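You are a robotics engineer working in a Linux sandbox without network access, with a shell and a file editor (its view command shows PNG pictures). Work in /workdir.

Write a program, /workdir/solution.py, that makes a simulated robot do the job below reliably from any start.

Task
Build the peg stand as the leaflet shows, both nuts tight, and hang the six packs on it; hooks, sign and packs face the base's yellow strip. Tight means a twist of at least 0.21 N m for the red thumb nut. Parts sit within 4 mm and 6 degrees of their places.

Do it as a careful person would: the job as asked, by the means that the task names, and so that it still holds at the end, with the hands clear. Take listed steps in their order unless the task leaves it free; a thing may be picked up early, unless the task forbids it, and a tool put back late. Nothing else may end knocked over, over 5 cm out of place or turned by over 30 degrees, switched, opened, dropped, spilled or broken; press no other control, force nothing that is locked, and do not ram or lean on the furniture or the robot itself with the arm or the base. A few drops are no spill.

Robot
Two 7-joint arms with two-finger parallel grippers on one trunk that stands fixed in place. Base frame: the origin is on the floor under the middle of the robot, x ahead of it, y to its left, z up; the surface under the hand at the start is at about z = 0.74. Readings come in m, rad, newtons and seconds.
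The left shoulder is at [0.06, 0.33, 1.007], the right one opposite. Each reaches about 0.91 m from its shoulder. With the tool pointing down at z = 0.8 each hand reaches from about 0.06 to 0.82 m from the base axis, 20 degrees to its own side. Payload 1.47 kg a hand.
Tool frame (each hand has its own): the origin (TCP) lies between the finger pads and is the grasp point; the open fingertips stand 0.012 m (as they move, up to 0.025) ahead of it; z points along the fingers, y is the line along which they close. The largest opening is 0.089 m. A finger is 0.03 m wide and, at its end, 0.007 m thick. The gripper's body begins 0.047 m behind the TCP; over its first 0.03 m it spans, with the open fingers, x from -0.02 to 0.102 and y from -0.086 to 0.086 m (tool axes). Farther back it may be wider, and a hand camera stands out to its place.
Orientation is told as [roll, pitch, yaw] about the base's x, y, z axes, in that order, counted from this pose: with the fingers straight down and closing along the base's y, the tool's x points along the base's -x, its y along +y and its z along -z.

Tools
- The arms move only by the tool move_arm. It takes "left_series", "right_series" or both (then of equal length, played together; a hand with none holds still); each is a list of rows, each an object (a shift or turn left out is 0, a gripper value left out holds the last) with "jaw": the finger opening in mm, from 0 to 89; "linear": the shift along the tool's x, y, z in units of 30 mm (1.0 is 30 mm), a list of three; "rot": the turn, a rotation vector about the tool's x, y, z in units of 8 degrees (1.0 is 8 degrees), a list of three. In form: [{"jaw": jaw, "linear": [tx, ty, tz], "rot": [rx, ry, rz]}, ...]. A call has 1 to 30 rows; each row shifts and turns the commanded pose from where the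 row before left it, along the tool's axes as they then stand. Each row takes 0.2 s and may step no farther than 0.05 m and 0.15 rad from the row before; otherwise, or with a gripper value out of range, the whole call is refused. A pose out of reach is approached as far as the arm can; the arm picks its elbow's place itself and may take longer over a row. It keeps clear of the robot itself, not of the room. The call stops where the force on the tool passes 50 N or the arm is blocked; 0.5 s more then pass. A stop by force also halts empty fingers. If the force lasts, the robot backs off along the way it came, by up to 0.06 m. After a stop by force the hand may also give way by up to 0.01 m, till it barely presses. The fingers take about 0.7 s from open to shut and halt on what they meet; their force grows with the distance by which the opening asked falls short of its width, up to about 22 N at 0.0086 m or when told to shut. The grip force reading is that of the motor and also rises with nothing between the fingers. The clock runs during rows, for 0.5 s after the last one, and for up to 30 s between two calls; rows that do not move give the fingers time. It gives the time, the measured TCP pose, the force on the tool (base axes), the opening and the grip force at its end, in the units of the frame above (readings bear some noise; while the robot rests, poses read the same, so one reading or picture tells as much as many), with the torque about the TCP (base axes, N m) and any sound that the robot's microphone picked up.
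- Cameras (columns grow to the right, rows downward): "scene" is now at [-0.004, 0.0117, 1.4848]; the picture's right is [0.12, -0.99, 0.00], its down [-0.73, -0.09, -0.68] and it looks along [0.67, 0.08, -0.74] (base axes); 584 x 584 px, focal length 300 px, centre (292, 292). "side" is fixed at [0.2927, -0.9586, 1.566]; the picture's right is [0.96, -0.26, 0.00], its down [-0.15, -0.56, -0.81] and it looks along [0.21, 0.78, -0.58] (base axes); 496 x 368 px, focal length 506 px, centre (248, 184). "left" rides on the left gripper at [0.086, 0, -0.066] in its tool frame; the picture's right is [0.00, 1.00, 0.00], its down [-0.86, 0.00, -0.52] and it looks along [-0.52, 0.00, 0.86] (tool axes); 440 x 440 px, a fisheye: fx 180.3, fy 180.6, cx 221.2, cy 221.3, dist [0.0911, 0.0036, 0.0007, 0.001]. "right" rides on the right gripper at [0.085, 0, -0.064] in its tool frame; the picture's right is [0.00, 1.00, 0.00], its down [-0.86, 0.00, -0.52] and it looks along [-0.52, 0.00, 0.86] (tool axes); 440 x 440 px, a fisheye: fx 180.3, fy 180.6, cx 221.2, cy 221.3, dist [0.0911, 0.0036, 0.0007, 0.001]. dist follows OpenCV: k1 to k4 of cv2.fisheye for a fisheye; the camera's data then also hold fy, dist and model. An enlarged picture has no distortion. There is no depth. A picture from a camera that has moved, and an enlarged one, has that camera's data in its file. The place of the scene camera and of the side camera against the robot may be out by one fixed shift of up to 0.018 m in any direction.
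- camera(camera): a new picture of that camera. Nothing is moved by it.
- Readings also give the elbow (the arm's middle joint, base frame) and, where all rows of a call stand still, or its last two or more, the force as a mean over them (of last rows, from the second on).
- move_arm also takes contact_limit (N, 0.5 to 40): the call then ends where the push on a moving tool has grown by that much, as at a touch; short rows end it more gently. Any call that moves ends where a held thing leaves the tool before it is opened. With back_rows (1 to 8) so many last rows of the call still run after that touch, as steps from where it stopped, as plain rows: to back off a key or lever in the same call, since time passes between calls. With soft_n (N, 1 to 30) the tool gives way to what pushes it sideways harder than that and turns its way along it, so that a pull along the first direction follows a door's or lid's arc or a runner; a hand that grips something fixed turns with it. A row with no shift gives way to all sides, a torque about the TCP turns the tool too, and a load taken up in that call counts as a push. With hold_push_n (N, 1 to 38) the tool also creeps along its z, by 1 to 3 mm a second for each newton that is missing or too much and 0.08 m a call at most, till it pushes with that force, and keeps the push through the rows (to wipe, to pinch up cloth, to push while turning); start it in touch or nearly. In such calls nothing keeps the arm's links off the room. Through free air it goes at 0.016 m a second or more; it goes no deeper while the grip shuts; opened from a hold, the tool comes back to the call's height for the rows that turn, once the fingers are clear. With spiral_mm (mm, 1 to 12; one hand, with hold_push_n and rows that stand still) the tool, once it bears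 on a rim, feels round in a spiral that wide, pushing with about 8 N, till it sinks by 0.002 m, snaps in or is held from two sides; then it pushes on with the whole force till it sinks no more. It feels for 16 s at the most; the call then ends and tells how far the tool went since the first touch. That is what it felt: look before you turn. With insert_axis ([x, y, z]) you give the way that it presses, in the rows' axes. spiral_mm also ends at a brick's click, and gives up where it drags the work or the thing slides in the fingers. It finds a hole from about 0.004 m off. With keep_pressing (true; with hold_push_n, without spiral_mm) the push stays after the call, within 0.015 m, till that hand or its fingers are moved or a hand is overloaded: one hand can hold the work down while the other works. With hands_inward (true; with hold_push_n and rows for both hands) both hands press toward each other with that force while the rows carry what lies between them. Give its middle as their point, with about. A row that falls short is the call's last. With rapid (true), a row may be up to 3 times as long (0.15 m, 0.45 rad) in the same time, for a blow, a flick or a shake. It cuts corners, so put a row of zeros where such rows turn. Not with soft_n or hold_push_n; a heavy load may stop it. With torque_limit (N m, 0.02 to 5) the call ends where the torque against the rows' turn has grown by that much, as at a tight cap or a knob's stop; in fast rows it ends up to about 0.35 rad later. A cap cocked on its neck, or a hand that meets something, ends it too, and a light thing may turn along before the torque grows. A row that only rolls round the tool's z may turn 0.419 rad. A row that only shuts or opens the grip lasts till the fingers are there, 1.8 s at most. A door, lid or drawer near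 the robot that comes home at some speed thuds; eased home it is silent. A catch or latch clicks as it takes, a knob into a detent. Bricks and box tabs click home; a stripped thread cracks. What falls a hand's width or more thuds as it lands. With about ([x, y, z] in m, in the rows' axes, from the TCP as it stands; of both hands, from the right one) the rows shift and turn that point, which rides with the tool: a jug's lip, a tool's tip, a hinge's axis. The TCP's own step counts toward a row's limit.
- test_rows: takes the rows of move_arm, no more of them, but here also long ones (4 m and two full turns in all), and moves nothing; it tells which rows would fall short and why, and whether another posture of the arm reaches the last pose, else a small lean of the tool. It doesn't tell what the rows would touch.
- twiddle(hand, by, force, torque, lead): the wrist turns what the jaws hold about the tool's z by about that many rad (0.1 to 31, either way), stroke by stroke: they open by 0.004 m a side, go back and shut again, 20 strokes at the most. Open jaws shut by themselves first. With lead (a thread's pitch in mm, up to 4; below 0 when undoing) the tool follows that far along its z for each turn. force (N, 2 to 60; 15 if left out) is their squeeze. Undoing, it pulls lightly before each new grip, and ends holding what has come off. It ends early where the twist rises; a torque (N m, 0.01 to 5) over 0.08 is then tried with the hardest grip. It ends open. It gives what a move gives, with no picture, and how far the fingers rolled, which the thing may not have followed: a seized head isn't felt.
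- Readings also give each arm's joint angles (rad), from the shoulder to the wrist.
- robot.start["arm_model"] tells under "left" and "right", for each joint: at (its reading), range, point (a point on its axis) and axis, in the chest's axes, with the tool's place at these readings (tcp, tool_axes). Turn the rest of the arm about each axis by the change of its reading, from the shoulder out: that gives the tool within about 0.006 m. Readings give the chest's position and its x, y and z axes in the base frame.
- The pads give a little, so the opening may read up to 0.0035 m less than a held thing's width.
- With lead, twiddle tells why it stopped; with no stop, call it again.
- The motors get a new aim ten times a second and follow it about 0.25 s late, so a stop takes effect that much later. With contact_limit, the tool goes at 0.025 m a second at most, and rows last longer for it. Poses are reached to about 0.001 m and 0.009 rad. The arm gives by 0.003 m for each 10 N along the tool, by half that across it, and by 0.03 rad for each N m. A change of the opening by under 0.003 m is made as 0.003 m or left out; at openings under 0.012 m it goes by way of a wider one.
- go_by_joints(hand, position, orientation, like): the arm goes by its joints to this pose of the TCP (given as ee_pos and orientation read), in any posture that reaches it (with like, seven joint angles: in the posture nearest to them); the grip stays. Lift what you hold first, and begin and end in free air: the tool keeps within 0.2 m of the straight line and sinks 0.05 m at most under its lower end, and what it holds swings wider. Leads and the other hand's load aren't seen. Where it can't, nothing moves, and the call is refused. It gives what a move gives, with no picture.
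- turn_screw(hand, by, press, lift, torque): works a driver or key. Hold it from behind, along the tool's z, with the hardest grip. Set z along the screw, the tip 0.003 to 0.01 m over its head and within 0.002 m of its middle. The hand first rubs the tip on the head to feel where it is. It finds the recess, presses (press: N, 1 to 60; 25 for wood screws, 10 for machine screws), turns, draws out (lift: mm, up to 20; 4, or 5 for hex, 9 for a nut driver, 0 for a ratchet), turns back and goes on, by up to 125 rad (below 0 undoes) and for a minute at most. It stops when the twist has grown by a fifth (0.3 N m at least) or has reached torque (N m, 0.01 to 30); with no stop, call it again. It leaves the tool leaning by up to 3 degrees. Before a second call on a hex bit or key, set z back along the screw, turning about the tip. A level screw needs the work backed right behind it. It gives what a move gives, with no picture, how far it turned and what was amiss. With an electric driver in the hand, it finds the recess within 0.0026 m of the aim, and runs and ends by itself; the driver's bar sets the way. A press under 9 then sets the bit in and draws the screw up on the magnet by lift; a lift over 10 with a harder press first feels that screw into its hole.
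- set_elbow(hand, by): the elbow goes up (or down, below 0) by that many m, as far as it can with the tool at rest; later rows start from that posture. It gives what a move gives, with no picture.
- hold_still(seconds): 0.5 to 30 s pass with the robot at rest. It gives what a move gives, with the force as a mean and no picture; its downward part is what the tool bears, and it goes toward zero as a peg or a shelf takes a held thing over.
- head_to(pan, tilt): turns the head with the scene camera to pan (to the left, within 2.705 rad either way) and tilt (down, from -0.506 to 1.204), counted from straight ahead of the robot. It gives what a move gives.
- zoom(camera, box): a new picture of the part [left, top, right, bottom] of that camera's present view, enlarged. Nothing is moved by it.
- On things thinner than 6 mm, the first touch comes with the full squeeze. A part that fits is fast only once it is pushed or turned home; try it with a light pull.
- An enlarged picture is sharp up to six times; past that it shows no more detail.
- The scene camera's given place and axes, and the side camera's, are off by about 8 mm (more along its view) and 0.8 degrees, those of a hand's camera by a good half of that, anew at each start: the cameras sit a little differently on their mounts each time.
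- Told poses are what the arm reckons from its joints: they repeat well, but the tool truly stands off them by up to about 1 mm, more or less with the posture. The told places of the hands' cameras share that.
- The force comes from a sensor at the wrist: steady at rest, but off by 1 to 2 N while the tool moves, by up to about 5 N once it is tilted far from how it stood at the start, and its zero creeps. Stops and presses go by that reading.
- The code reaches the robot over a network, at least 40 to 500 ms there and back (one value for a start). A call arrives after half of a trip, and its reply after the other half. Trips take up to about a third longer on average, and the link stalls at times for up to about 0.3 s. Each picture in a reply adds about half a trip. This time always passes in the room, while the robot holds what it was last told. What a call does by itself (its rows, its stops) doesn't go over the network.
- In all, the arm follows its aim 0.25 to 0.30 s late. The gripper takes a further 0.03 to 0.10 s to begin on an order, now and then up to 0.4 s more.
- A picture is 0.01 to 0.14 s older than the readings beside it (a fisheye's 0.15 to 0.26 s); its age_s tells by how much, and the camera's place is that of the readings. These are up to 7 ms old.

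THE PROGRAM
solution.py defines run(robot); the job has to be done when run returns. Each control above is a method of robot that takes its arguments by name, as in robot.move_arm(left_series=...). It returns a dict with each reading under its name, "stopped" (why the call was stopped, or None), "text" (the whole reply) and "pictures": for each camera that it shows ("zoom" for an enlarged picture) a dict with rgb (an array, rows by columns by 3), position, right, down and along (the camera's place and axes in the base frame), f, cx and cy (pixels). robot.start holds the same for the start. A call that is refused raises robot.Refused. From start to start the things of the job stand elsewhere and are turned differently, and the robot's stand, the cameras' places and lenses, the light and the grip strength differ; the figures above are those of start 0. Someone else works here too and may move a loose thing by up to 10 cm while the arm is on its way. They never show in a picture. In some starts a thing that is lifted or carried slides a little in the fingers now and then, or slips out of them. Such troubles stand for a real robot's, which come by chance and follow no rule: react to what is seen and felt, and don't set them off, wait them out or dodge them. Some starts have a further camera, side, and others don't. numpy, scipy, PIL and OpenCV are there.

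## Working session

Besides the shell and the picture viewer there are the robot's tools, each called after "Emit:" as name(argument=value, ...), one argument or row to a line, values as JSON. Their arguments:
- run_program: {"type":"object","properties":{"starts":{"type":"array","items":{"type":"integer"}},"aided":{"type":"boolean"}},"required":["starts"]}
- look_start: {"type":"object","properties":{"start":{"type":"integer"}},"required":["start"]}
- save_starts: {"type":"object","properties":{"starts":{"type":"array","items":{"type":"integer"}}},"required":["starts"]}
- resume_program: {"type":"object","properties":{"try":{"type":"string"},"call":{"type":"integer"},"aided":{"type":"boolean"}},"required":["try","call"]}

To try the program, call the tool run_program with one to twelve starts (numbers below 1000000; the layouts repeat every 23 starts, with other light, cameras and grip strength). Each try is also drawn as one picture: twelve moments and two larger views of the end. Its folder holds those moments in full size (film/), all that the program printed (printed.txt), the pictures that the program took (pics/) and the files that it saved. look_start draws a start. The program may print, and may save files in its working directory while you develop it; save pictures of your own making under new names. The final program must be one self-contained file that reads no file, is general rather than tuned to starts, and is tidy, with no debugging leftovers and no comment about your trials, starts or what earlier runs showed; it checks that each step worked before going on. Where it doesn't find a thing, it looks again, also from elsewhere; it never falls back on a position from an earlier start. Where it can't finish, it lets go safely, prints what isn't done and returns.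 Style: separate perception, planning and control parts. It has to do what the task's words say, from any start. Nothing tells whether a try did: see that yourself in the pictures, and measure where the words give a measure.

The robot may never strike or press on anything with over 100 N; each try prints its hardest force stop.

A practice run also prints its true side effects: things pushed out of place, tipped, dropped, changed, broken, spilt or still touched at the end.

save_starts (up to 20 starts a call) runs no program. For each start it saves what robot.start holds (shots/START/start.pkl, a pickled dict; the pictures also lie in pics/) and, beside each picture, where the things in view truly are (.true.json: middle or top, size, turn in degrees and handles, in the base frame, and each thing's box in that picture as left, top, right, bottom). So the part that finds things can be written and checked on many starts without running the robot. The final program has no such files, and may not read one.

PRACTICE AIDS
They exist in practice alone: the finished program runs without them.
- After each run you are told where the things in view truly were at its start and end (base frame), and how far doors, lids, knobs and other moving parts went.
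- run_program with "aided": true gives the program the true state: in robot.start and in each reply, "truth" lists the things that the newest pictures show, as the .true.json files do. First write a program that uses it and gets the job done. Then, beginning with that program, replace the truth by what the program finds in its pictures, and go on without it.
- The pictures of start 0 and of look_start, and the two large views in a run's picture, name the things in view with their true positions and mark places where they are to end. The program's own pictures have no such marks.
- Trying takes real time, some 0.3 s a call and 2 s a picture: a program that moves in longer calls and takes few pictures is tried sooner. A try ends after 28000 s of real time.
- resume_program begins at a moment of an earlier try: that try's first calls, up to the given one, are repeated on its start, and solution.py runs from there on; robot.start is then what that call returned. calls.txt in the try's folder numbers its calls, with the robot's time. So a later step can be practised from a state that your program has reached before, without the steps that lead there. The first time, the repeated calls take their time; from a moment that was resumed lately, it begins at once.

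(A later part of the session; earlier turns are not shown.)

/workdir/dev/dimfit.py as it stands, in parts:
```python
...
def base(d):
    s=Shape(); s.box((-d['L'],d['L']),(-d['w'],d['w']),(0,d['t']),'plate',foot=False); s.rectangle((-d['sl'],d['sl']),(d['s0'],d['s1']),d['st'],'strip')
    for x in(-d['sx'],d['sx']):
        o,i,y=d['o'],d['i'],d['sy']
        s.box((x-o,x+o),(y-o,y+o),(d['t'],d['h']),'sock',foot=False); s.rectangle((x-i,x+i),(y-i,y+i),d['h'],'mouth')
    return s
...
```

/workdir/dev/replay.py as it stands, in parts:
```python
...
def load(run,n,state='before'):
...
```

```bash
cd /workdir; cat src/b_parts.py
```

```text
# ---------------------------------------------------------------------------
# Models of the parts, the fixtures and the hand (mm)
# ---------------------------------------------------------------------------

TABLE_Z = 0.74
UP = np.eye(4)
COLOURS = ('green', 'pink', 'blue')
STUD_X, HOOK_X, PACK_Y = (-130, 130), (-80, 0, 80), (-27, -51.7)
FRAME_Y, SOCKET_FLOOR, POST_TOP, BAR_TOP, RAIL_TOP, STUD_TIP = 40, 10, 155, 171, 179, 191
PACK_HOLE, ROD_Z = 94, -14
TRAY_PLACES = list(itertools.product((-45, 45), (-65, 0, 65)))


def fingertip(opening):
    """How far the fingertips stand ahead of the TCP (mm) at an opening (mm)."""
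    return math.sqrt(52 ** 2 - (opening / 2 - 10) ** 2) - 26.8


@functools.lru_cache(None)
def hand_shape(opening, pad=0.0, whole=True):
    """The gripper in its tool frame, grown by `pad` except round the fingers; fingers alone unless `whole`."""
    shape, inner, tip = Shape('hand'), opening / 2, fingertip(opening)
    for side in (-1, 1):
        shape.solid((-15, 15), (side * inner, side * (inner + 7)), (tip - 10, tip))
        shape.solid((-15, 15), (side * inner, side * (inner + 14)), (tip - 40, tip - 10))
        shape.solid((-15, 15), (side * (inner + 3), side * (inner + 18)), (tip - 55, tip - 40))
        shape.solid((-8, 8), (side * (inner + 10), side * (inner + 32 + pad)), (-47, tip - 45))
        shape.solid((-8, 8), (side * 20, side * (min(inner + 50, 88) + pad)), (-80, tip - 58))
    body = (((-24, 24), 52, (-80, -47)), ((-38, 38), 52, (-150, -80)), ((-58, -30), 20, (-140, -85)),
            ((-46, 46), 46, (-290, -150)), ((38, 80), 8, (-130, -85)), ((75, 110), 14, (-98, -62)))
    for xs, y, zs in body if whole else body[:1]:
        shape.solid((xs[0] - pad, xs[1] + pad), (-y - pad, y + pad), (zs[0] - pad, zs[1] + pad))
    return shape


def block(kind, xs, ys, zs):
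    shape = Shape(kind)
    shape.solid(xs, ys, zs)
    return shape


Grip = collections.namedtuple('Grip', 'pose width opening squeeze cost firm')


def add_grips(shape, point, across, width, gap, pitches, overlaps, offsets=(0,), toward=-EZ, give=None, cost=0.0,
              firm=True):
    """Grips that close along `across` on a point, the fingers pitched about that line (mm, degrees).

    The fingertips pass the point by an overlap, and the pads' middles lie beside it by an offset. A soft
    thing is squeezed only by `give`. Only a firm grip is good enough to mount the part with.
    """
    for side, pitch, overlap, offset in itertools.product((1, -1), pitches, overlaps, offsets):
        z = turn(across * pitch * DEG) @ toward
        x = np.cross(across, z)
        position = point - z * (fingertip(width) - overlap) + x * offset
        pose = frame(position * MM, np.column_stack([side * x, side * across, z]))
        if separation(pose, hand_shape(width + 1).solids, [Body(shape, UP)])[0] > -0.2 * MM:
            weakness = abs(offset) / 20 + (max(overlaps) - overlap) / 12
            shape.grips.append(Grip(pose, width, width + 2 * gap, width - give if give else 0.0, cost + weakness, firm))


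def both_ways(*angles):
    return sorted({side * angle for angle in angles for side in (-1, 1)})


def base_shape():
    shape = Shape('base', 'black')
    shape.box((-150, 150), (-70, 70), (0, SOCKET_FLOOR), foot=False)
    shape.rectangle((-130, 130), (-64, -46), 10.5)
    for x in STUD_X:
        shape.box((x - 12.1, x + 12.1), (FRAME_Y - 12.1, FRAME_Y + 12.1), (SOCKET_FLOOR, 44), foot=False)
        shape.rectangle((x - 8.35, x + 8.35), (FRAME_Y - 8.35, FRAME_Y + 8.35), 44)
    shape.paint('black', (-150, 150), (-70, 70), (5, 10))
    shape.mark('yellow', itertools.product((-124, -105, -90, 90, 105, 124), (-55,), (10,)), 1.2)
    for x, across in itertools.product(STUD_X, (EX, EY)):
        add_grips(shape, (x, FRAME_Y, 32), across, 24.2, 9, range(-45, 46, 15), (12,))
    return shape


def post_shape():
    shape = Shape('post', 'white', folds=4, settling=2)
    shape.box((-8, 8), (-8, 8), (0, 145))
    shape.rod((0, 0, 145), (0, 0, 180), 2.9)
    shape.solid((-2.2, 2.2), (-2.2, 2.2), (145, 181))
    shape.paint('white', (-8, 8), (-8, 8), (0, 145))
    shape.rests = shape.lying(UP, spin(EY, 90 * DEG))
    add_grips(shape, (0, 0, 128), EY, 16.1, 11, range(0, 51, 10), (12,))
    for z in (128, 100, 70, 35):
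        add_grips(shape, (0, 0, z), EY, 16.1, 4, (45, 58, 74, 90, 110), (5, 1, -2), cost=0.8 + abs(z - 100) / 100,
                  firm=z > 60)
    return shape


def bar_shape():
    shape = Shape('bar', 'white', folds=2)
    shape.box((-145, 145), (-10, 10), (0, 16))
    for x in STUD_X:
        shape.circle((x, 0, 16), EZ, 3.75)
    for x, side in itertools.product(HOOK_X, (-1, 1)):
        shape.box((x + side * 10.7, x + side * 14.3), (-12.4, 12.4), (0, 15.9))
    shape.paint('white', (-145, 145), (-10, 10), (0, 16), halo=5)
    shape.mark('white', [(x, 0, 16) for x in STUD_X], -0.3)
    shape.rests = shape.lying(UP, spin(EX, 90 * DEG))
    for pitch, overlap in ((0, 6.3), (10, 3.8), (20, 1.4)):
        add_grips(shape, (0, 0, 8), EY, 24.7, 8, both_ways(pitch), (overlap,), cost=pitch / 25)
    for x, width in ((0, 24.7), (-40, 20.1), (40, 20.1), (-80, 24.7), (80, 24.7), (-112, 20.1), (112, 20.1)):
        add_grips(shape, (x, 0, 8), EY, width, 3.5, both_ways(0, 25), (6, 0), cost=1 + abs(x) / 80, firm=abs(x) < 50)
        add_grips(shape, (x, 0, 8), EZ, 16.1, 4, (0, 180), (6, 0), toward=EY, cost=1 + abs(x) / 80, firm=False)
    return shape


def sign_shape():
    shape = Shape('sign', 'yellow')
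    shape.box((-145, 145), (-10, 10), (4, 8))
    shape.box((-85, 85), (-1.5, 1.5), (8, 53), foot=False)
    for side in (-1, 1):
        shape.circle((side * 130, 0, 8), EZ, 3.85)
        shape.box((side * 115, side * 145), (-10, 10), (0, 4))
    shape.paint('yellow', (-145, 145), (-10, 10), (3, 8))
    shape.paint('yellow', (-85, 85), (-1.5, 1.5), (44, 53), 0.6)
    tag = list(itertools.product((44, 58, 72), (0,), (20, 29, 38)))
    shape.mark('red', [(x, 0, 40) for x in (44, 58, 72)], 0.3, face=-EY)
    shape.mark('yellow', tag, -0.5, face=-EY)
    shape.mark('yellow', [(-x, y, z) for x, y, z in tag], 0.6, face=EY)
    shape.rests = shape.lying(UP, spin(EX, 100.7 * DEG), spin(EX, -100.7 * DEG))
    shape.rockings = [mm(z=36.5) @ spin(EX, angle * DEG) @ mm(z=-34) for angle in (-18, -10, 10, 18)]
    add_grips(shape, (0, 0, 28), EY, 2.9, 14, range(-30, 31, 10), (12,))
    for x in (-55, 0, 55):
        add_grips(shape, (x, 0, 36), EY, 2.9, 6, both_ways(0, 35), (8,), cost=1 + abs(x) / 80)
        add_grips(shape, (x, 0, 28.5), EZ, 49.1, 4, (0, 180), (1, -2), toward=EY, cost=2, firm=False)
    for side in (-1, 1):
        add_grips(shape, (side * 92, 0, 6), EZ, 3.9, 6, (0, 180), (-3.5,), toward=EY, cost=1.3, firm=False)
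        add_grips(shape, (side * 130, 0, 4), EZ, 8.1, 5, both_ways(0, 30, 150) + [180], (6, 0), toward=EY, cost=1, firm=False)
    return shape


def hook_shape():
    shape = Shape('hook', 'steel', pitch=1.5)
    shape.box((-10, 10), (-13, 13), (0, 2), foot=False)
    for side in (-1, 1):
        shape.box((-10, 10), (side * 10.8, side * 13), (-17, 0))
    shape.rod((0, -13, ROD_Z), (0, -63, ROD_Z), 2)
    shape.rod((0, -63, ROD_Z), (0, -73, -9), 2)
    shape.solid((-1.6, 1.6), (-65, -13), (ROD_Z - 1.6, ROD_Z + 1.6))
    shape.circle((0, -73, -9), (0, -2, 1), 2)
    shape.solid((-1.3, 1.3), (-72.3, -67), (-12.5, -8.5))
    shape.mark('steel', itertools.product((-6, 6), (-12, 12), (-9, 0)))
    shape.mark('steel', [(0, y, ROD_Z) for y in range(-60, -15, 6)])
    shape.rests = shape.lying(*(spin(EY, k * 90 * DEG) for k in range(4)))
    add_grips(shape, (0, 0, -3), EY, 26.4, 8, range(-40, 41, 10), (5,))
    add_grips(shape, (0, 0, -4), EY, 26.4, 3.5, both_ways(0, 30, 55, 72, 90, 115, 140), (6, 1, -3), (0, -9, 9), cost=0.8)
    add_grips(shape, (0, 0, -7), EX, 20.1, 3.5, range(-135, 181, 45), (5, -1), cost=1.2, firm=False)
    for y, roll in itertools.product((-33, -55), range(0, 360, 30)):
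        across, _, toward = turn(roll * DEG * EY).T
        add_grips(shape, (0, y, ROD_Z), across, 3.9, 4, both_ways(0, 25), (3,), toward=toward, cost=2.5, firm=False)
    return shape


def nut_shape():
    shape = Shape('nut', 'red', folds=16, settling=15)
    for z, radius in ((5, 13.85), (16, 13.85), (0, 7), (16, 3.2), (0, 3.2)):
        shape.circle((0, 0, z), EZ, radius, int(10 + 2.2 * radius))
    for a, b in ((9.5, 9.5), (13, 3), (3, 13)):
        shape.solid((-a, a), (-b, b), (5, 16))
    shape.solid((-4.8, 4.8), (-4.8, 4.8), (0, 5))
    for way in (turn(k * 45 * DEG * EZ) @ EX for k in range(8)):
        shape.mark('red', [11 * way + 7 * EZ, 11 * way + 14 * EZ])
        shape.mark('red', [6 * way + 16 * EZ], face=EZ)
        shape.mark('red', [5 * way], -1, face=-EZ)
        shape.mark('red', [16.5 * way + 18 * EZ], -1, way, EZ)
        shape.mark('red', [16.5 * way + 3 * EZ], -1, way, -EZ)
    shape.rests = shape.lying(UP, spin(EY, 90 * DEG), spin(EY, 180 * DEG))
    add_grips(shape, (0, 0, 10.5), EY, 28.1, 7, (0,), (7.5,))
    add_grips(shape, (0, 0, 10.5), EY, 28.1, 6, range(0, 106, 15), (7, 4), (0, -5, 5, -10, 10), cost=0.2, firm=False)
    add_grips(shape, (0, 0, 7.5), EY, 28.1, 6, (120, 135, 150, 180), (4,), (0, -5, 5, -10, 10), cost=0.5, firm=False)
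    return shape


def pack_shape(colour):
    shape = Shape('pack', colour, pitch=3, settling=4.5)
    shape.box((-28, 28), (-11, 11), (0, 77))
    shape.edges((-28, 28), (-1.5, 1.5), (77, 108))
    for xs, zs in (((-28, -6), (77, 108)), ((6, 28), (77, 108)), ((-9, 9), (77, 88)), ((-9, 9), (100, 108))):
        shape.solid(xs, (-1.5, 1.5), zs)
    for y in (-1.5, 1.5):
        shape.circle((0, y, PACK_HOLE), EY, 6, 20)
    shape.paint(colour, (-28, 28), (-1.5, 1.5), (72, 108))
    shape.mark(colour, itertools.product((-20, 0, 20), (-7, 7), (77,)), 0.4)
    for side in (-1, 1):
        shape.mark(colour, itertools.product((side * 28,), (-5, 5), (35, 50, 68)), 0.4, face=side * EX)
    shape.mark('tinted', itertools.product((-23, -15, 15, 23), (-11,), (42, 54, 71)), 0.5, face=-EY)
    shape.mark('tinted', itertools.product((-23, -15, 15, 23), (11,), (42, 54, 71)), -1.2, face=EY)
    shape.rests = shape.lying(UP, *(spin(axis, side * 90 * DEG) for axis in (EX, EY) for side in (-1, 1)))
    add_grips(shape, (0, 0.5, 75), EX, 55.1, 6, (-25, -15, 0, 8, 15, 25, 35), (9,), (0, -4, 4, -8, 8), give=2.5)
    for z in (60, 35):
        add_grips(shape, (0, 0, z), EX, 55.1, 4, both_ways(42, 56, 72, 90, 115), (5, 0, -4), give=2.5, cost=1, firm=False)
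    for x, z in ((-16, 60), (16, 60), (-16, 30), (16, 30)):
        add_grips(shape, (x, 0, z), EY, 21.3, 5, [np.sign(x) * pitch for pitch in (15, 42, 56, 72, 90, 115)], (4,),
                  give=2.5, cost=1.2, firm=False)
    return shape


def stud_shape():
    shape = Shape('stud', pitch=0.6)
    shape.rod((0, 0, 1), (0, 0, STUD_TIP - RAIL_TOP), 2.9)
    shape.solid((-2, 2), (-2, 2), (0, STUD_TIP - RAIL_TOP))
    for angle, (radius, weight) in itertools.product(range(0, 360, 20), ((2.2, -1), (3.7, 1))):
        before, way, after = (turn((angle + step) * DEG * EZ)[:, 0] for step in (-10, 0, 10))
        shape.mark('tinted', [radius * way + z * EZ for z in (3, 5, 7)], weight, before, after)
    return shape


def board_shape():
    shape = Shape('board', 'wood', pitch=4)
    shape.box((-95, 95), (-150, 110), (0, 12), foot=False)
    shape.box((-90, 90), (-10, 10), (12, 43), foot=False)
    for x in (-45, 45):
        shape.box((x - 14.5, x + 14.5), (65.5, 94.5), (12, 34), foot=False)
    shape.paint('wood', (-95, 95), (-150, 110), (0, 12))
    return shape


def tray_shape():
    shape = Shape('tray', 'wood', folds=2, pitch=4)
    shape.solid((-93, 93), (-98, 98), (0, 4))
    for side in (-1, 1):
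        shape.box((side * 88, side * 93), (-98, 98), (0, 25), foot=False)
        shape.box((-93, 93), (side * 93, side * 98), (0, 25), foot=False)
        for along in np.linspace(-85, 85, 6):
            for x, y, face in ((side * 91, along, side * EX), (along, side * 96, side * EY)):
                shape.mark('wood', [(x, y, 19)], 1 / 24)
                shape.mark('wood', [(x, y, 29) + 6 * face], -1 / 24, face, EZ)
                shape.mark('wood', [(x, y, -4) + 6 * face], -1 / 24, face, -EZ)
    shape.mark('goods', [(x + side * 16, y, 90) for x, y in TRAY_PLACES for side in (-1, 1)], 0.6)
    return shape


def leaflet_shape():
    shape = Shape('leaflet', 'white', pitch=8)
    shape.box((-211, 211), (0, 4), (0, 300))
    shape.mark('white', itertools.product((-200, -160, -35, 10, 195), (0,), (12, 45, 80)))
    shape.mark('white', itertools.product((-222, 222), (0,), (15, 45)), -0.5)
    shape.mark('white', itertools.product((-180, -60, 60, 180), (0,), (-12,)), -0.5)
    shape.mark('black', itertools.product((38, 165), (0,), (35, 50)), 0.6)
    shape.mark('yellow', itertools.product((60, 140), (0,), (19, 66)), 0.3)
    shape.rests = [spin(EX, -30 * DEG)]
    return shape


SHAPES = {shape.kind: shape for shape in (
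    base_shape(), post_shape(), bar_shape(), sign_shape(), hook_shape(), nut_shape(),
    board_shape(), tray_shape(), leaflet_shape())}
PACKS = {colour: pack_shape(colour) for colour in COLOURS}
PARTS = [*PACKS.values(), *(SHAPES[kind] for kind in ('bar', 'sign', 'post', 'hook', 'nut'))]
STUD = stud_shape()
TABLE = Body(block('table', (-500, 2000), (-2000, 2000), (-200, 0)), flat(0, 0, TABLE_Z))


class Slot:
    """A part's place in the stand.

    `pose` is given in the base's frame, and `host` is the slot that it is measured from. `entry` is the
    way in, `mouth` the height (mm) at which the part could first touch, and `foci` are the points (mm)
    to look at, all in the slot's frame.
    """

    def __init__(self, name, shape, place, host=None, mouth=0.0, foci=((0, 0, 0),), entry=None):
        self.name, self.shape, self.pose, self.host = name, shape, mm(*place), host
        self.mouth, self.foci = mouth * MM, np.array(foci) * MM
        self.entry = [mm(z=mouth + 10)] if entry is None else entry


def leaflet_steps():
    """The slots in the leaflet's order."""
    sides = ('left', 'right')
    base = Slot('base', SHAPES['base'], (0, 0, 0))
    posts = [Slot(f'{side} post', SHAPES['post'], (x, FRAME_Y, SOCKET_FLOOR), base, 34, [(0, 0, 35)])
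             for side, x in zip(sides, STUD_X)]
    bar = Slot('cross bar', SHAPES['bar'], (0, FRAME_Y, POST_TOP), base, STUD_TIP - POST_TOP,
               [(x, 0, 40) for x in STUD_X])
    hooks = [Slot(f'hook for the {colour} packs', SHAPES['hook'], (x, FRAME_Y, BAR_TOP), bar, 17, [(0, -10, 5)])
             for colour, x in zip(COLOURS, HOOK_X)]
    sign = Slot('sign', SHAPES['sign'], (0, FRAME_Y, BAR_TOP), bar, STUD_TIP - BAR_TOP,
                [(x, 0, 22) for x in STUD_X])
    nuts = [Slot(f'{side} nut', SHAPES['nut'], (x, FRAME_Y, RAIL_TOP), sign, STUD_TIP - RAIL_TOP, [(0, 0, 15)])
            for side, x in zip(sides, STUD_X)]
    packs = []
    for (row, y), (colour, x, hook) in itertools.product(zip(('rear', 'front'), PACK_Y), zip(COLOURS, HOOK_X, hooks)):
        hole_z = ROD_Z - 2.5
        way = ((-95, -30), (-86, -9), (-73, -9), (-63, ROD_Z), (y, ROD_Z))
        packs.append(Slot(f'{row} {colour} pack', PACKS[colour], (x, FRAME_Y + y, BAR_TOP + hole_z - PACK_HOLE), hook,
                          foci=[(0, -55 - y, PACK_HOLE)], entry=[mm(0, a - y, b - hole_z) for a, b in way]))
    return [base, *posts, bar, *hooks, sign, *nuts, *packs]


STEPS = leaflet_steps()
```

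```bash
cd /workdir; cat dev/lg.sh; W=200 dev/lg.sh 27:364 530 680
```

```text
#!/bin/bash
# lg.sh RUN:start from to   (call numbers); without numbers: only the non-move lines
d=$(ls -d /workdir/runs/$(printf %03d ${1%%:*})_start${1##*:}); 
if [ -z "$2" ]; then grep -v '^   #\| survey [0-9.]*s *$' $d/log.txt | cut -c1-${W:-200}; else
awk -v a=$2 -v b=${3:-99999} '{ if (match($0,/^   #[0-9]+/)) n=substr($1,2)+0; if (n>=a && n<=b) print }' $d/log.txt | sed 's/ J\[[^]]*\]//; s/posit=.*like=\[[^]]*\]//; s/  */ /g' | cut -c1-${W:-200}; fi
 #531 1326s R 19 [ 468.3 -564.2 1068.8] y-90 t0 F[0. 0.2 0.2] w66.8 
 o0531 survey 0.4s 
== front pink pack #533 1326s cpu 98s
 HOP right pink [ 641.6 -233.5 744. ] y-62 l0 -> [599.7 39.6 800.5] y-98 l0 slot grip [ 0. -12.3 83.5] y90 t25 w55 c0.4 cpu 98
 #534 1329s R 1 jaw67 [ 467.3 -565.5 1068.5] y-90 t0 F[-0.1 0.2 0.2] w66.8 
 #536 1336s R 30 [ 607.3 -275.1 900.5] y50 t23 F[0.1 0.1 0.1] w66.8 
 #537 1338s R 3 [ 621.9 -246.2 884.8] y28 t25 F[ 0.1 -0.3 0. ] w66.8 
 o0537 inspect 0.1s pink e[ 0.4 -1.3 0.1] a0 t0/0
 #540 1340s R 1 [ 617.4 -244.5 884.7] y28 t25 F[0. 0.3 0.2] w66.8 
 #541 1343s R 12 conta=6 [ 627.2 -239.2 827. ] y28 t25 F[0.1 0.3 0.3] w66.8 
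 #542 1344s R 1 conta=6 [ 628.3 -239.4 828.7] y29 t25 F[0.2 0. 0.2] w66.8 
 #543 1346s R 1 conta=6 [ 629.3 -238.2 827.5] y29 t25 F[0.1 0.3 0.1] w66.8 
 #544 1347s R 1 conta=6 [ 628.2 -239.8 827.2] y28 t25 F[0.2 0.1 0.1] w66.8 
 #545 1348s R 1 jaw53 [ 628.4 -239.7 827.4] y28 t25 F[0.2 0.2 0.2] w55.6 
 #546 1350s R 4 [ 628.1 -240. 861.9] y28 t25 F[ 0. 0.2 -0.2] w55.6 
 #548 1358s R 30 [383.8 55.6 895. ] y-143 t24 F[0.2 0.2 0. ] w55.6 
 #549 1363s R 18 [545.1 47.9 870.1] y-8 t25 F[ 0.1 0.1 -0.2] w55.6 
 o0549 align 0.9s slid[-1.3 -0.7 -1.1]/2 pink e[-0.8 -0.3 0.8] a-1 t2/1; hook e[-4.9 1.2 -0.4] a1 t1/2
 #553 1366s R 3 [552. 46.9 889.5] y-7 t27 F[-0.2 0.4 -0.2] w55.6 
 #554 1368s R 1 [552.9 46.8 889.1] y-7 t28 F[ 0. 0.1 -0.2] w55.6 
 #555 1371s R 13 conta=3 [575. 43.5 884.7] y-7 t27 F[ 0.5 -0.1 0.6] w55.6 
 #556 1373s R 3 conta=3 [587. 42. 884.4] y-7 t27 F[ 0. 0.3 -0.4] w55.6 
 #557 1374s R 2 conta=3 [587.1 42.6 882.3] y-7 t27 F[-0.4 -0.6 1.1] w55.6 row 2: TOUCH 
 #558 1376s R 1 jaw67 [586.9 42.5 882.4] y-7 t27 F[0. 0.2 0.3] w67.2 
 #559 1378s R 7 [573.1 45. 940.3] y-7 t27 F[0. 0. 0.1] w67.2 
 o0559 seen_in 0.2s front pink m0.66 off[ 0.9 0.2 -0. ]/2 sits pink e[-0.2 -1.2 0.4] a0 t0/1
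 #563 1384s R 15 [ 466.8 -564.1 1066.7] y-90 t0 F[0. 0. 0.] w67.2 
 o0563 survey 0.3s 
== front blue pack #565 1384s cpu 100s
 HOP right blue [ 697.5 -199.7 744. ] y-56 l0 -> [587.7 -37.6 800.5] y-98 l0 slot grip [ 0. -5.3 87.5] y90 t8 w55 c0.2 cpu 100
 #566 1388s R 1 jaw67 [ 466.7 -565.3 1066.8] y-90 t0 F[0. 0.1 0.3] w67.2 
 #568 1395s R 30 [ 663.5 -247. 907.3] y62 t7 F[0.1 0. 0.1] w67.2 
 #569 1396s R 4 [ 690.1 -205.3 886.8] y33 t8 F[ 0.2 -0.3 0.4] w67.2 
 o0569 inspect 0.1s blue e[ 1.2 -0.8 0.2] a0 t0/0
 #572 1399s R 1 [ 688.4 -204.3 886.6] y34 t8 F[0.3 0.3 0.2] w67.2 
 #573 1402s R 12 conta=6 [ 691. -201.8 831.3] y33 t8 F[0. 0.1 0.3] w67.2 
 #574 1403s R 1 conta=6 [ 692.3 -203. 831.6] y33 t8 F[0.1 0.1 0.1] w67.2 
 #575 1404s R 1 jaw53 [ 692.4 -202.9 831.7] y33 t8 F[0.1 0.3 0.4] w55.3 
 #576 1406s R 4 [ 692.8 -203.7 867. ] y33 t8 F[ 0.1 0.1 -0.1] w55.3 
 #578 1414s R 30 [ 354.4 -103. 899.9] y-138 t8 F[ 0.4 -0.2 0.1] w55.3 
 #579 1419s R 18 [539.8 -29.9 874.5] y-9 t8 F[ 0. 0.3 -0.1] w55.3 
 o0579 align 0.9s slid[-0.1 -0.2 -0. ]/0 blue e[ 0.9 -0.9 0. ] a0 t0/0; hook e[ 1.8 -0.7 -1. ] a0 t0/2
 #583 1423s R 4 [553.3 -34.7 895.6] y-8 t8 F[0. 0.3 0.1] w55.3 
 #584 1424s R 1 [553.5 -33.6 894.5] y-9 t8 F[0.1 0.2 0. ] w55.3 
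 #585 1425s R 1 [554.7 -34.7 895.1] y-8 t8 F[ 0. 0. -0.3] w55.3 
 #586 1426s R 1 [553.4 -33.9 895.1] y-9 t8 F[ 0.1 0.3 -0.2] w55.3 
 #587 1430s R 13 conta=3 [576.6 -38. 888.6] y-8 t8 F[0. 0.3 0.1] w55.3 
 #588 1431s R 3 conta=3 [588.2 -39.1 890.4] y-9 t8 F[-0.2 0. -0.1] w55.3 
 #589 1432s R 1 conta=3 [587.1 -39. 890.4] y-8 t8 F[0. 0. 0.] w55.3 
 #590 1433s R 1 conta=3 [588. -39. 890.1] y-9 t8 F[0. 0. 0.] w55.3 
 #591 1435s R 3 conta=3 [588.1 -39.5 887. ] y-9 t8 F[-0.1 0.6 2.3] w55.3 
 #592 1436s R 1 jaw67 [587.9 -40. 885.1] y-9 t8 F[0. 0.3 0.5] w66.8 
 #593 1438s R 6 [584.2 -39.2 940.2] y-9 t8 F[0.2 0.3 0.2] w66.8 
 o0593 seen_in 0.2s front blue m0.74 off[1.7 0.4 0.8]/1 sits blue e[ 0.3 -1. 0.8] a2 t0/1
 #597 1445s R 16 [ 467.6 -564.6 1067.5] y-90 t0 F[0.2 0.2 0.2] w66.8 
 o0597 survey 0.3s 
 #601 1454s L 30 [593.4 146.9 996.2] y5 t0 F[ 0.2 -0.2 0.6] w39.6 
 #602 1455s L 2 [602.4 118.8 992.1] y-8 t0 F[ 0.4 -0.3 0.3] w39.6 
 o0602 seen_in 0.2s rear green m0.78 off[0.2 1.3 1.8]/1 sits green e[-0.9 -0.7 1.3] a1 t0/2
 #606 1458s L 1 [602. 119.2 990.5] y-8 t0 F[0.3 0. 0.3] w39.6 
 o0606 seen_in 0.2s front gree m0.67 off[ 0.2 -7. 0. ]/1 OFF green e[-0.5 -1. 0.5] a1 t0/0
 #610 1461s L 5 [ 574.6 105.1 1026.7] y27 t0 F[ 0.1 -0.2 -0.2] w39.6 
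 o0610 seen_in 0.2s front gree m0.63 off[-0.6 -5.7 -1.5]/0 OFF green e[ 0.9 -0.4 -1. ] a0 t0/0
 #614 1470s L 30 [ 585.1 116.2 1017.4] y155 t0 F[ 0.4 -0.4 0.3] w39.6 
 #615 1476s L 30 [ 595.7 128.2 1008.9] y-77 t0 F[ 0.1 -0.2 0. ] w39.6 
 #616 1479s L 8 [ 598.2 131.4 1006.4] y-43 t0 F[ 0.1 -0.4 0.5] w39.6 
 o0616 seen_in 0.2s front gree m0.62 off[ 0. -7.6 0.6]/0 OFF green e[-1.1 -0.8 1.1] a0 t0/0
 #620 1484s L 13 [ 466.5 565.2 1067. ] y-40 t0 F[ 0.1 -0.1 -0.1] w39.6 
 #621 1486s L go_by_joints [ 467.4 564.6 1067.2] y-40 t0 F[ 0.4 -0.3 0.1] w39.6 
== front green pack #621 1486s cpu 104s
 HOP right green [607.9 118.2 801.1] y-98 l0 -> [615.4 117.2 800.5] y-98 l0 seat grip [ 0. -12.3 83.5] y90 t25 w55 c0.4 cpu 104
 #622 1488s R 1 jaw67 [ 468.2 -564.5 1067.8] y-90 t0 F[0.2 0.4 0.3] w66.8 
 #624 1493s R 16 [585.3 120.5 939.9] y-8 t25 F[-0.3 0.2 -0.2] w66.8 
 o0624 inspect 0.1s green e[ 0.4 -1.4 0.9] a0 t0/0
 #627 1495s R 1 [584.7 120.9 942.7] y-8 t25 F[0.1 0.2 0.1] w66.8 
 #628 1498s R 12 conta=6 [596.9 119.7 885. ] y-8 t25 F[0. 0.3 0. ] w66.8 
 #629 1499s R 1 conta=6 [597.1 119.3 884.1] y-8 t25 F[0.2 0.4 0.2] w66.8 
 #630 1500s R 1 jaw53 [597. 119.5 884.3] y-8 t25 F[0.2 0.5 0.3] w55.6 
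 #631 1502s R 2 conta=3 [603.5 118.4 885.9] y-8 t25 F[ 0.2 0.4 -0.1] w55.6 
 #632 1503s R 1 conta=3 [603.3 119.3 887.6] y-8 t25 F[ 0.4 0.3 -0.3] w55.6 
 #633 1504s R 1 conta=3 [603.2 119.4 885.7] y-8 t25 F[ 0.2 0.3 -0.3] w55.6 
 #634 1506s R 2 conta=3 [603.3 118.8 883.5] y-8 t25 F[0.5 2.3 1.9] w55.6 
 #635 1508s R 1 jaw67 [603.1 118.1 882.7] y-8 t25 F[0. 0.4 0.3] w67.2 
 #636 1511s R 6 [590.1 120. 939.4] y-8 t25 F[0.1 0.5 0. ] w67.2 
 o0636 seen_in 0.2s front gree m0.67 off[0.4 0.1 0.8]/1 sits green e[-0.6 -1.3 1.3] a-0 t0/1
 #640 1517s R 19 [ 467.3 -565.8 1067.7] y-90 t0 F[0.7 0.5 0.6] w67.2 
 o0640 survey 0.3s 
 #644 1526s L 30 [ 549.5 210.8 1016.5] y98 t0 F[-0.1 -0.4 0.5] w39.6 
 #645 1530s L 15 [588.7 39.6 990.9] y-8 t0 F[-0.3 -0.2 0.8] w39.6 
 o0645 seen_in 0.2s rear pink m0.81 off[-1.7 -6.5 2.6]/2 OFF pink e[-1.6 1.1 2.1] a3 t0/1
 #649 1534s L 5 [ 563.8 25.4 1027.7] y27 t0 F[0.1 0. 0.3] w39.6 
 o0649 seen_in 0.2s rear pink m0.84 off[-0.3 -5.3 0.7]/0 OFF pink e[-0.6 -0.5 0.2] a1 t0/1
 #653 1538s L 9 [ 567.6 53.4 1026.4] y-43 t0 F[0.4 0.2 0.1] w39.6 
 o0653 seen_in 0.2s rear pink m0.78 off[ 0. -6.7 1.1]/0 OFF pink e[-2. -0.6 0.6] a1 t0/1
 #657 1544s L 18 [ 466. 564.8 1066.6] y90 t0 F[ 0.3 -0.3 0.3] w39.6 
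 #658 1546s L go_by_joints [ 467.1 565. 1066.9] y90 t0 F[ 0.1 -0.1 0.3] w39.6 
== rear pink pack #658 1546s cpu 106s
rear pink pack: it hangs a little off its place, where the fingers have no room
 o0658 survey 0.3s 
 #662 1552s L 13 [592.4 39.6 990.9] y-8 t0 F[ 0.2 -0.4 -0.1] w39.6 
 o0662 seen_in 0.2s front pink m0.71 off[ 0.2 -5.6 1.2]/2 OFF pink e[-1.4 -1.5 1.7] a0 t0/1
 #666 1556s L 5 [ 564.4 25.9 1027.8] y27 t0 F[0.1 0. 0.1] w39.6 
 o0666 seen_in 0.2s front pink m0.65 off[-0.3 -4.1 -0.5]/2 OFF pink e[ 0.1 -1.2 0. ] a-0 t0/1
 #670 1561s L 13 [ 466.6 564.9 1065.7] y90 t0 F[-0.1 -0.1 0.3] w39.6 
 #672 1565s R 13 [581.4 -38.6 991.4] y-9 t0 F[0.1 0.7 0.1] w67.2 
 o0672 seen_in 0.2s rear blue m0.73 off[ 1.1 -2.8 1.3]/1 OFF blue e[-2.5 -0.6 0.3] a1 t0/1
 #676 1567s R 1 [580.2 -38.6 991.1] y-9 t0 F[0.3 0.4 0.4] w67.2 
 o0676 seen_in 0.2s front blue m0.69 off[1.5 1. 0.5]/0 sits blue e[ 0.8 -0.9 0.5] a1 t0/1
 #680 1572s R 13 [ 466.8 -565. 1067.3] y-90 t0 F[0.1 0.5 0.3] w67.2 
The peg stand is built and stocked.
END #680 1572s cpu 107s real 2552s
```

View /workdir/runs/027_start364/film.png

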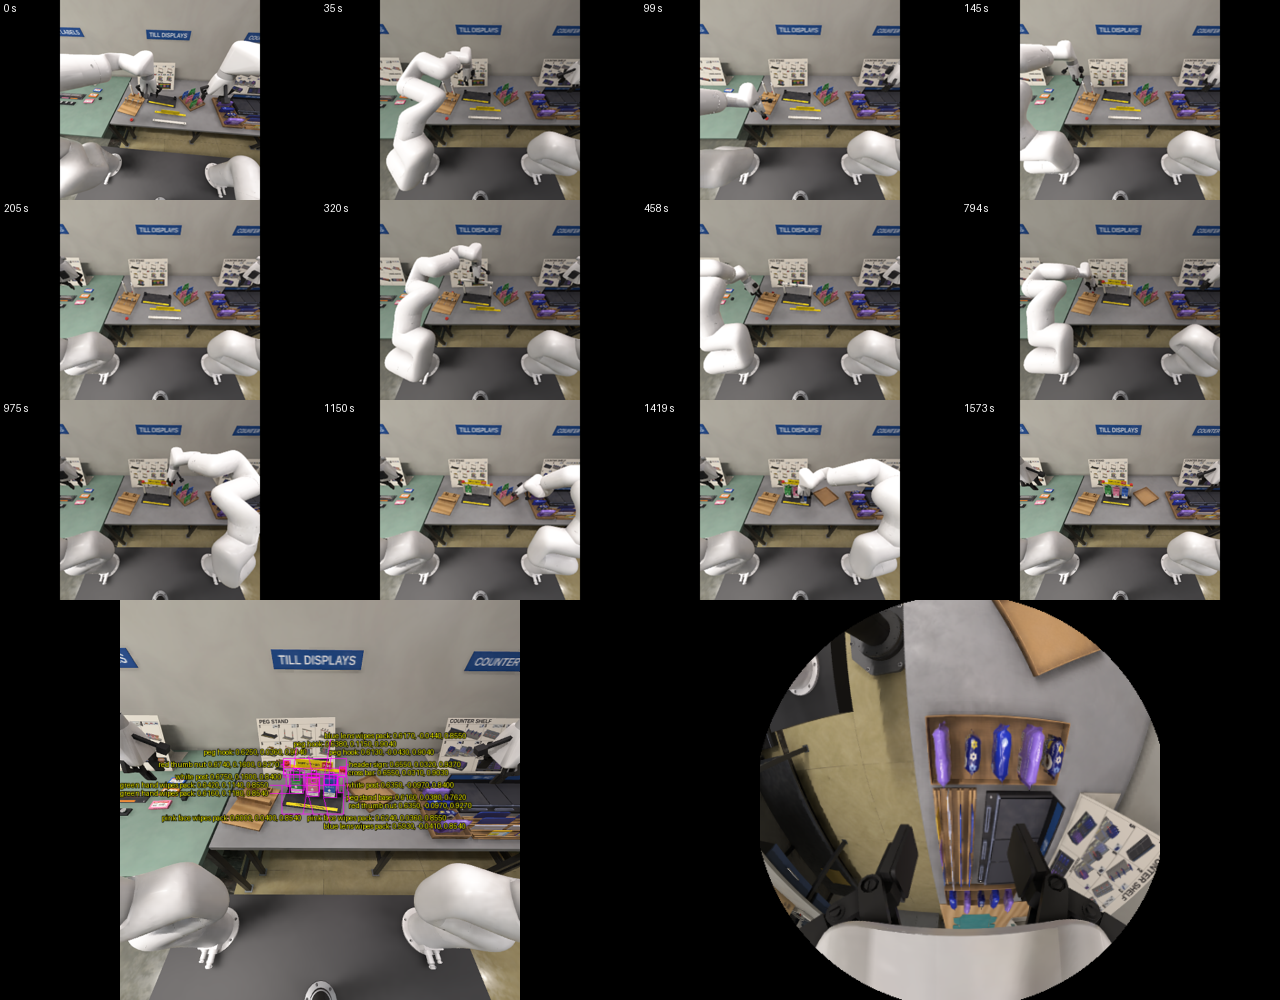

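```bash
cd /workdir; ls runs/027_start364 | grep -v pkl; ls runs/027_start364/film; ls; ls dev; ls shots | head -30
```

```text
calls.txt
film
film.png
log.txt
pics
printed.txt
solution.py
00_0s.png
01_35s.png
02_99s.png
03_145s.png
04_205s.png
05_320s.png
06_458s.png
07_794s.png
08_975s.png
09_1150s.png
10_1419s.png
11_1573s.png
build.sh
dev
mk.sh
mont.py
pics
runs
shots
solution.py
src
start0
col.py
dimfit.py
drop_poses.pkl
drops.py
e1.py
e10.py
e11.py
e2.py
e3.py
e4.py
e5.py
e6.py
e7.py
e8.py
e9.py
ed.py
env.py
errs.py
fake.py
lg.sh
m1.py
m2.py
m3.py
m4.py
m5.py
m6.py
maps.py
mv.py
p1.py
pall.sh
replay.py
spy.py
stats.py
t1.py
t10.py
t11.py
t12.py
t2.py
t3.py
t4.py
t5.py
t6.py
t7.py
t8.py
t9.py
viz.py
worlds
x_drop.py
x_post.py
x_prep.py
xlib.py
ylib.py
0
1
10
11
12
13
14
15
16
17
18
19
2
20
21
22
23
231
232
234
235
236
237
239
24
240
241
242
25
3
```

```bash
cd /workdir; cat > dev/packs.py <<'E'
import sys,glob,pickle,re,numpy as np
np.set_printoptions(precision=1,suppress=True,linewidth=200)
run,st=sys.argv[1].split(':'); d='/workdir/runs/%03d_start%s'%(int(run),st)
last={}; bar=None; base=None
for f in sorted(glob.glob(d+'/o*.pkl')):
    r=pickle.load(open(f,'rb')); T=r['truth']
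    for t in T:
        if t['name']=='cross bar': bar=t
        if t['name']=='peg stand base': base=t
    if not bar or not base or bar['centre'][2]<0.89: continue
    y=np.radians(base['yaw']); X=np.array([np.cos(y),np.sin(y),0]); Y=np.array([-np.sin(y),np.cos(y),0])
    out=[]
    for t in T:
        c=(np.array(t['centre'])-bar['centre'])*1000
        if 'pack' in t['name'] and -70<c@Y<0 and abs(c[2]+48)<6: out.append((round(c@X/80),round(-c@Y,1),t['tilt']))
    hooks=[(round((np.array(t['centre'])-bar['centre'])@X/.08),t['tilt']) for t in T if t['name']=='peg hook' and t['centre'][2]>.88]
    if out: print(f[-18:-4].split('/')[-1].ljust(14),'%5.0f'%r['before']['readings']['clock'],' | '.join(' '.join('%5.1f/%.0f'%o[1:] for o in sorted(out) if o[0]==k).ljust(18) for k in (-1,0,1)),[h[1] for h in sorted(hooks)], bar['tilt'])
E
python3 dev/packs.py 27:364; python3 dev/packs.py 27:365
```

```text
o0420_seen_in   1124  27.8/0            |                    |                    [2, 2, 2] 0
o0425_survey    1133  27.8/0            |                    |                    [2, 2, 2] 0
o0431_inspect   1144  27.8/0            |                    |                    [2, 2, 2] 0
o0443_align     1169  27.8/0            |                    |                    [2, 2, 2] 0
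o0456_seen_in   1188  27.8/0            |  32.4/1            |                    [2, 2, 2] 0
o0460_survey    1195  27.8/0            |  32.4/1            |                    [2, 2, 2] 0
o0466_inspect   1208  27.8/0            |  32.4/1            |                    [2, 2, 2] 0
o0475_align     1229  27.8/0            |  32.4/1            |                    [2, 2, 2] 0
o0489_seen_in   1249  27.8/0            |  32.4/1            |  29.9/1            [2, 2, 2] 0
o0493_survey    1258  27.8/0            |  32.4/1            |  29.9/1            [2, 2, 2] 0
o0499_inspect   1269  27.8/0            |  32.4/1            |  29.9/1            [2, 2, 2] 0
o0512_align     1298  27.8/0            |  32.4/1            |  29.9/1            [2, 2, 2] 0
o0527_seen_in   1319  26.8/2  60.2/0    |  32.4/1            |  29.9/1            [2, 2, 2] 0
o0531_survey    1326  26.8/2  60.2/0    |  32.4/1            |  29.9/1            [2, 2, 2] 0
o0537_inspect   1338  26.8/2  60.2/0    |  32.4/1            |  29.9/1            [2, 2, 2] 0
o0549_align     1363  26.8/2  60.2/0    |  32.4/1            |  29.9/1            [2, 2, 2] 0
o0559_seen_in   1378  26.8/2  60.2/0    |  32.4/2  56.7/1    |  29.9/1            [2, 2, 2] 0
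o0563_survey    1384  26.8/2  60.2/0    |  32.4/2  56.7/1    |  29.9/1            [2, 2, 2] 0
o0569_inspect   1396  26.8/2  60.2/0    |  32.4/2  56.7/1    |  29.9/1            [2, 2, 2] 0
o0579_align     1419  26.8/2  60.2/0    |  32.4/2  56.7/1    |  29.9/1            [2, 2, 2] 0
o0593_seen_in   1438  25.8/2  59.2/0    |  31.4/2  55.7/1    |  25.8/1  50.0/1    [2, 2, 2] 0
o0597_survey    1445  25.8/2  59.2/0    |  31.4/2  55.7/1    |  25.8/1  50.0/1    [2, 2, 2] 0
o0602_seen_in   1455  25.8/2  59.2/0    |  31.4/2  55.7/1    |  25.8/1  50.0/1    [2, 2, 2] 0
o0606_seen_in   1458  25.8/2  59.2/0    |  31.4/2  55.7/1    |  25.8/1  50.0/1    [2, 2, 2] 0
o0610_seen_in   1461  25.8/2  59.2/0    |  31.4/2  55.7/1    |  25.8/1  50.0/1    [2, 2, 2] 0
o0616_seen_in   1479  25.8/2  59.2/0    |  31.4/2  55.7/1    |  25.8/1  50.0/1    [2, 2, 2] 0
o0624_inspect   1493  25.8/2  59.2/0    |  31.4/2  55.7/1    |  25.8/1  50.0/1    [2, 2, 2] 0
o0636_seen_in   1511  25.8/1  52.1/1    |  31.4/1  55.7/1    |  25.8/1  50.0/1    [2, 2, 2] 0
o0640_survey    1517  25.8/1  52.1/1    |  31.4/1  55.7/1    |  25.8/1  50.0/1    [2, 2, 2] 0
o0645_seen_in   1530  25.8/1  52.1/1    |  31.4/1  55.7/1    |  25.8/1  50.0/1    [2, 2, 2] 0
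o0649_seen_in   1534  25.8/1  52.1/1    |  31.4/1  55.7/1    |  25.8/1  50.0/1    [2, 2, 2] 0
o0653_seen_in   1538  25.8/1  52.1/1    |  31.4/1  55.7/1    |  25.8/1  50.0/1    [2, 2, 2] 0
o0658_survey    1546  25.8/1  52.1/1    |  31.4/1  55.7/1    |  25.8/1  50.0/1    [2, 2, 2] 0
o0662_seen_in   1552  25.8/1  52.1/1    |  31.4/1  55.7/1    |  25.8/1  50.0/1    [2, 2, 2] 0
o0666_seen_in   1556  25.8/1  52.1/1    |  31.4/1  55.7/1    |  25.8/1  50.0/1    [2, 2, 2] 0
o0672_seen_in   1565  25.8/1  52.1/1    |  31.4/1  55.7/1    |  25.8/1  50.0/1    [2, 2, 2] 0
o0676_seen_in   1567  25.8/1  52.1/1    |  31.4/1  55.7/1    |  25.8/1  50.0/1    [2, 2, 2] 0
o0417_seen_in    960  20.2/1            |                    |                    [2, 1, 2] 0
o0422_survey     967  20.2/1            |                    |                    [2, 1, 2] 0
o0427_inspect    972  20.2/1            |                    |                    [2, 1, 2] 0
o0438_align      987  20.2/1            |                    |                    [2, 1, 2] 0
o0450_seen_in   1002  20.2/1            |  30.0/1            |                    [2, 2, 2] 0
o0454_survey    1006  20.2/1            |  30.0/1            |                    [2, 2, 2] 0
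o0459_inspect   1012  20.2/1            |  30.0/1            |                    [2, 2, 2] 0
o0470_align     1025  20.2/1            |  30.0/1            |                    [2, 2, 2] 0
o0479_seen_in   1038  20.2/1            |  30.0/1            |  28.8/1            [2, 2, 2] 0
o0483_survey    1043  20.2/1            |  30.0/1            |  28.8/1            [2, 2, 2] 0
o0488_inspect   1048  20.2/1            |  30.0/1            |  28.8/1            [2, 2, 2] 0
o0499_align     1064  20.2/1            |  30.0/1            |  28.8/1            [2, 2, 2] 0
o0512_seen_in   1080  20.2/1  51.2/0    |  30.0/1            |  28.8/1            [2, 2, 2] 0
o0516_survey    1085  20.2/1  51.2/0    |  30.0/1            |  28.8/1            [2, 2, 2] 0
o0521_inspect   1090  20.2/1  51.2/0    |  30.0/1            |  28.8/1            [2, 2, 2] 0
o0529_align     1102  20.2/1  51.2/0    |  30.0/1            |  28.8/1            [2, 2, 2] 0
o0539_seen_in   1115  19.2/1  50.2/0    |  29.0/2  52.0/2    |  27.8/1            [2, 2, 2] 0
o0543_survey    1120  19.2/1  50.2/0    |  29.0/2  52.0/2    |  27.8/1            [2, 2, 2] 0
o0548_inspect   1125  19.2/1  50.2/0    |  29.0/2  52.0/2    |  27.8/1            [2, 2, 2] 0
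o0557_align     1137  19.2/1  50.2/0    |  29.0/2  52.0/2    |  27.8/1            [2, 2, 2] 0
o0571_seen_in   1154  19.2/1  50.2/0    |  29.0/2  52.0/2    |  27.8/1  53.8/1    [2, 2, 2] 0
o0575_survey    1158  19.2/1  50.2/0    |  29.0/2  52.0/2    |  27.8/1  53.8/1    [2, 2, 2] 0
o0580_seen_in   1168  19.2/1  50.2/0    |  29.0/2  52.0/2    |  27.8/1  53.8/1    [2, 2, 2] 0
o0584_seen_in   1171  19.2/1  50.2/0    |  29.0/2  52.0/2    |  27.8/1  53.8/1    [2, 2, 2] 0
o0588_seen_in   1174  19.2/1  50.2/0    |  29.0/2  52.0/2    |  27.8/1  53.8/1    [2, 2, 2] 0
o0592_survey    1180  19.2/1  50.2/0    |  29.0/2  52.0/2    |  27.8/1  53.8/1    [2, 2, 2] 0
o0596_seen_in   1184  19.2/1  50.2/0    |  29.0/2  52.0/2    |  27.8/1  53.8/1    [2, 2, 2] 0
o0602_seen_in   1193  19.2/1  50.2/0    |  29.0/2  52.0/2    |  27.8/1  53.8/1    [2, 2, 2] 0
o0606_seen_in   1194  19.2/1  50.2/0    |  29.0/2  52.0/2    |  27.8/1  53.8/1    [2, 2, 2] 0
o0610_seen_in   1197  19.2/1  50.2/0    |  29.0/2  52.0/2    |  27.8/1  53.8/1    [2, 2, 2] 0
o0612_seen_in   1197  19.2/1  50.2/0    |  29.0/2  52.0/2    |  27.8/1  53.8/1    [2, 2, 2] 0
```

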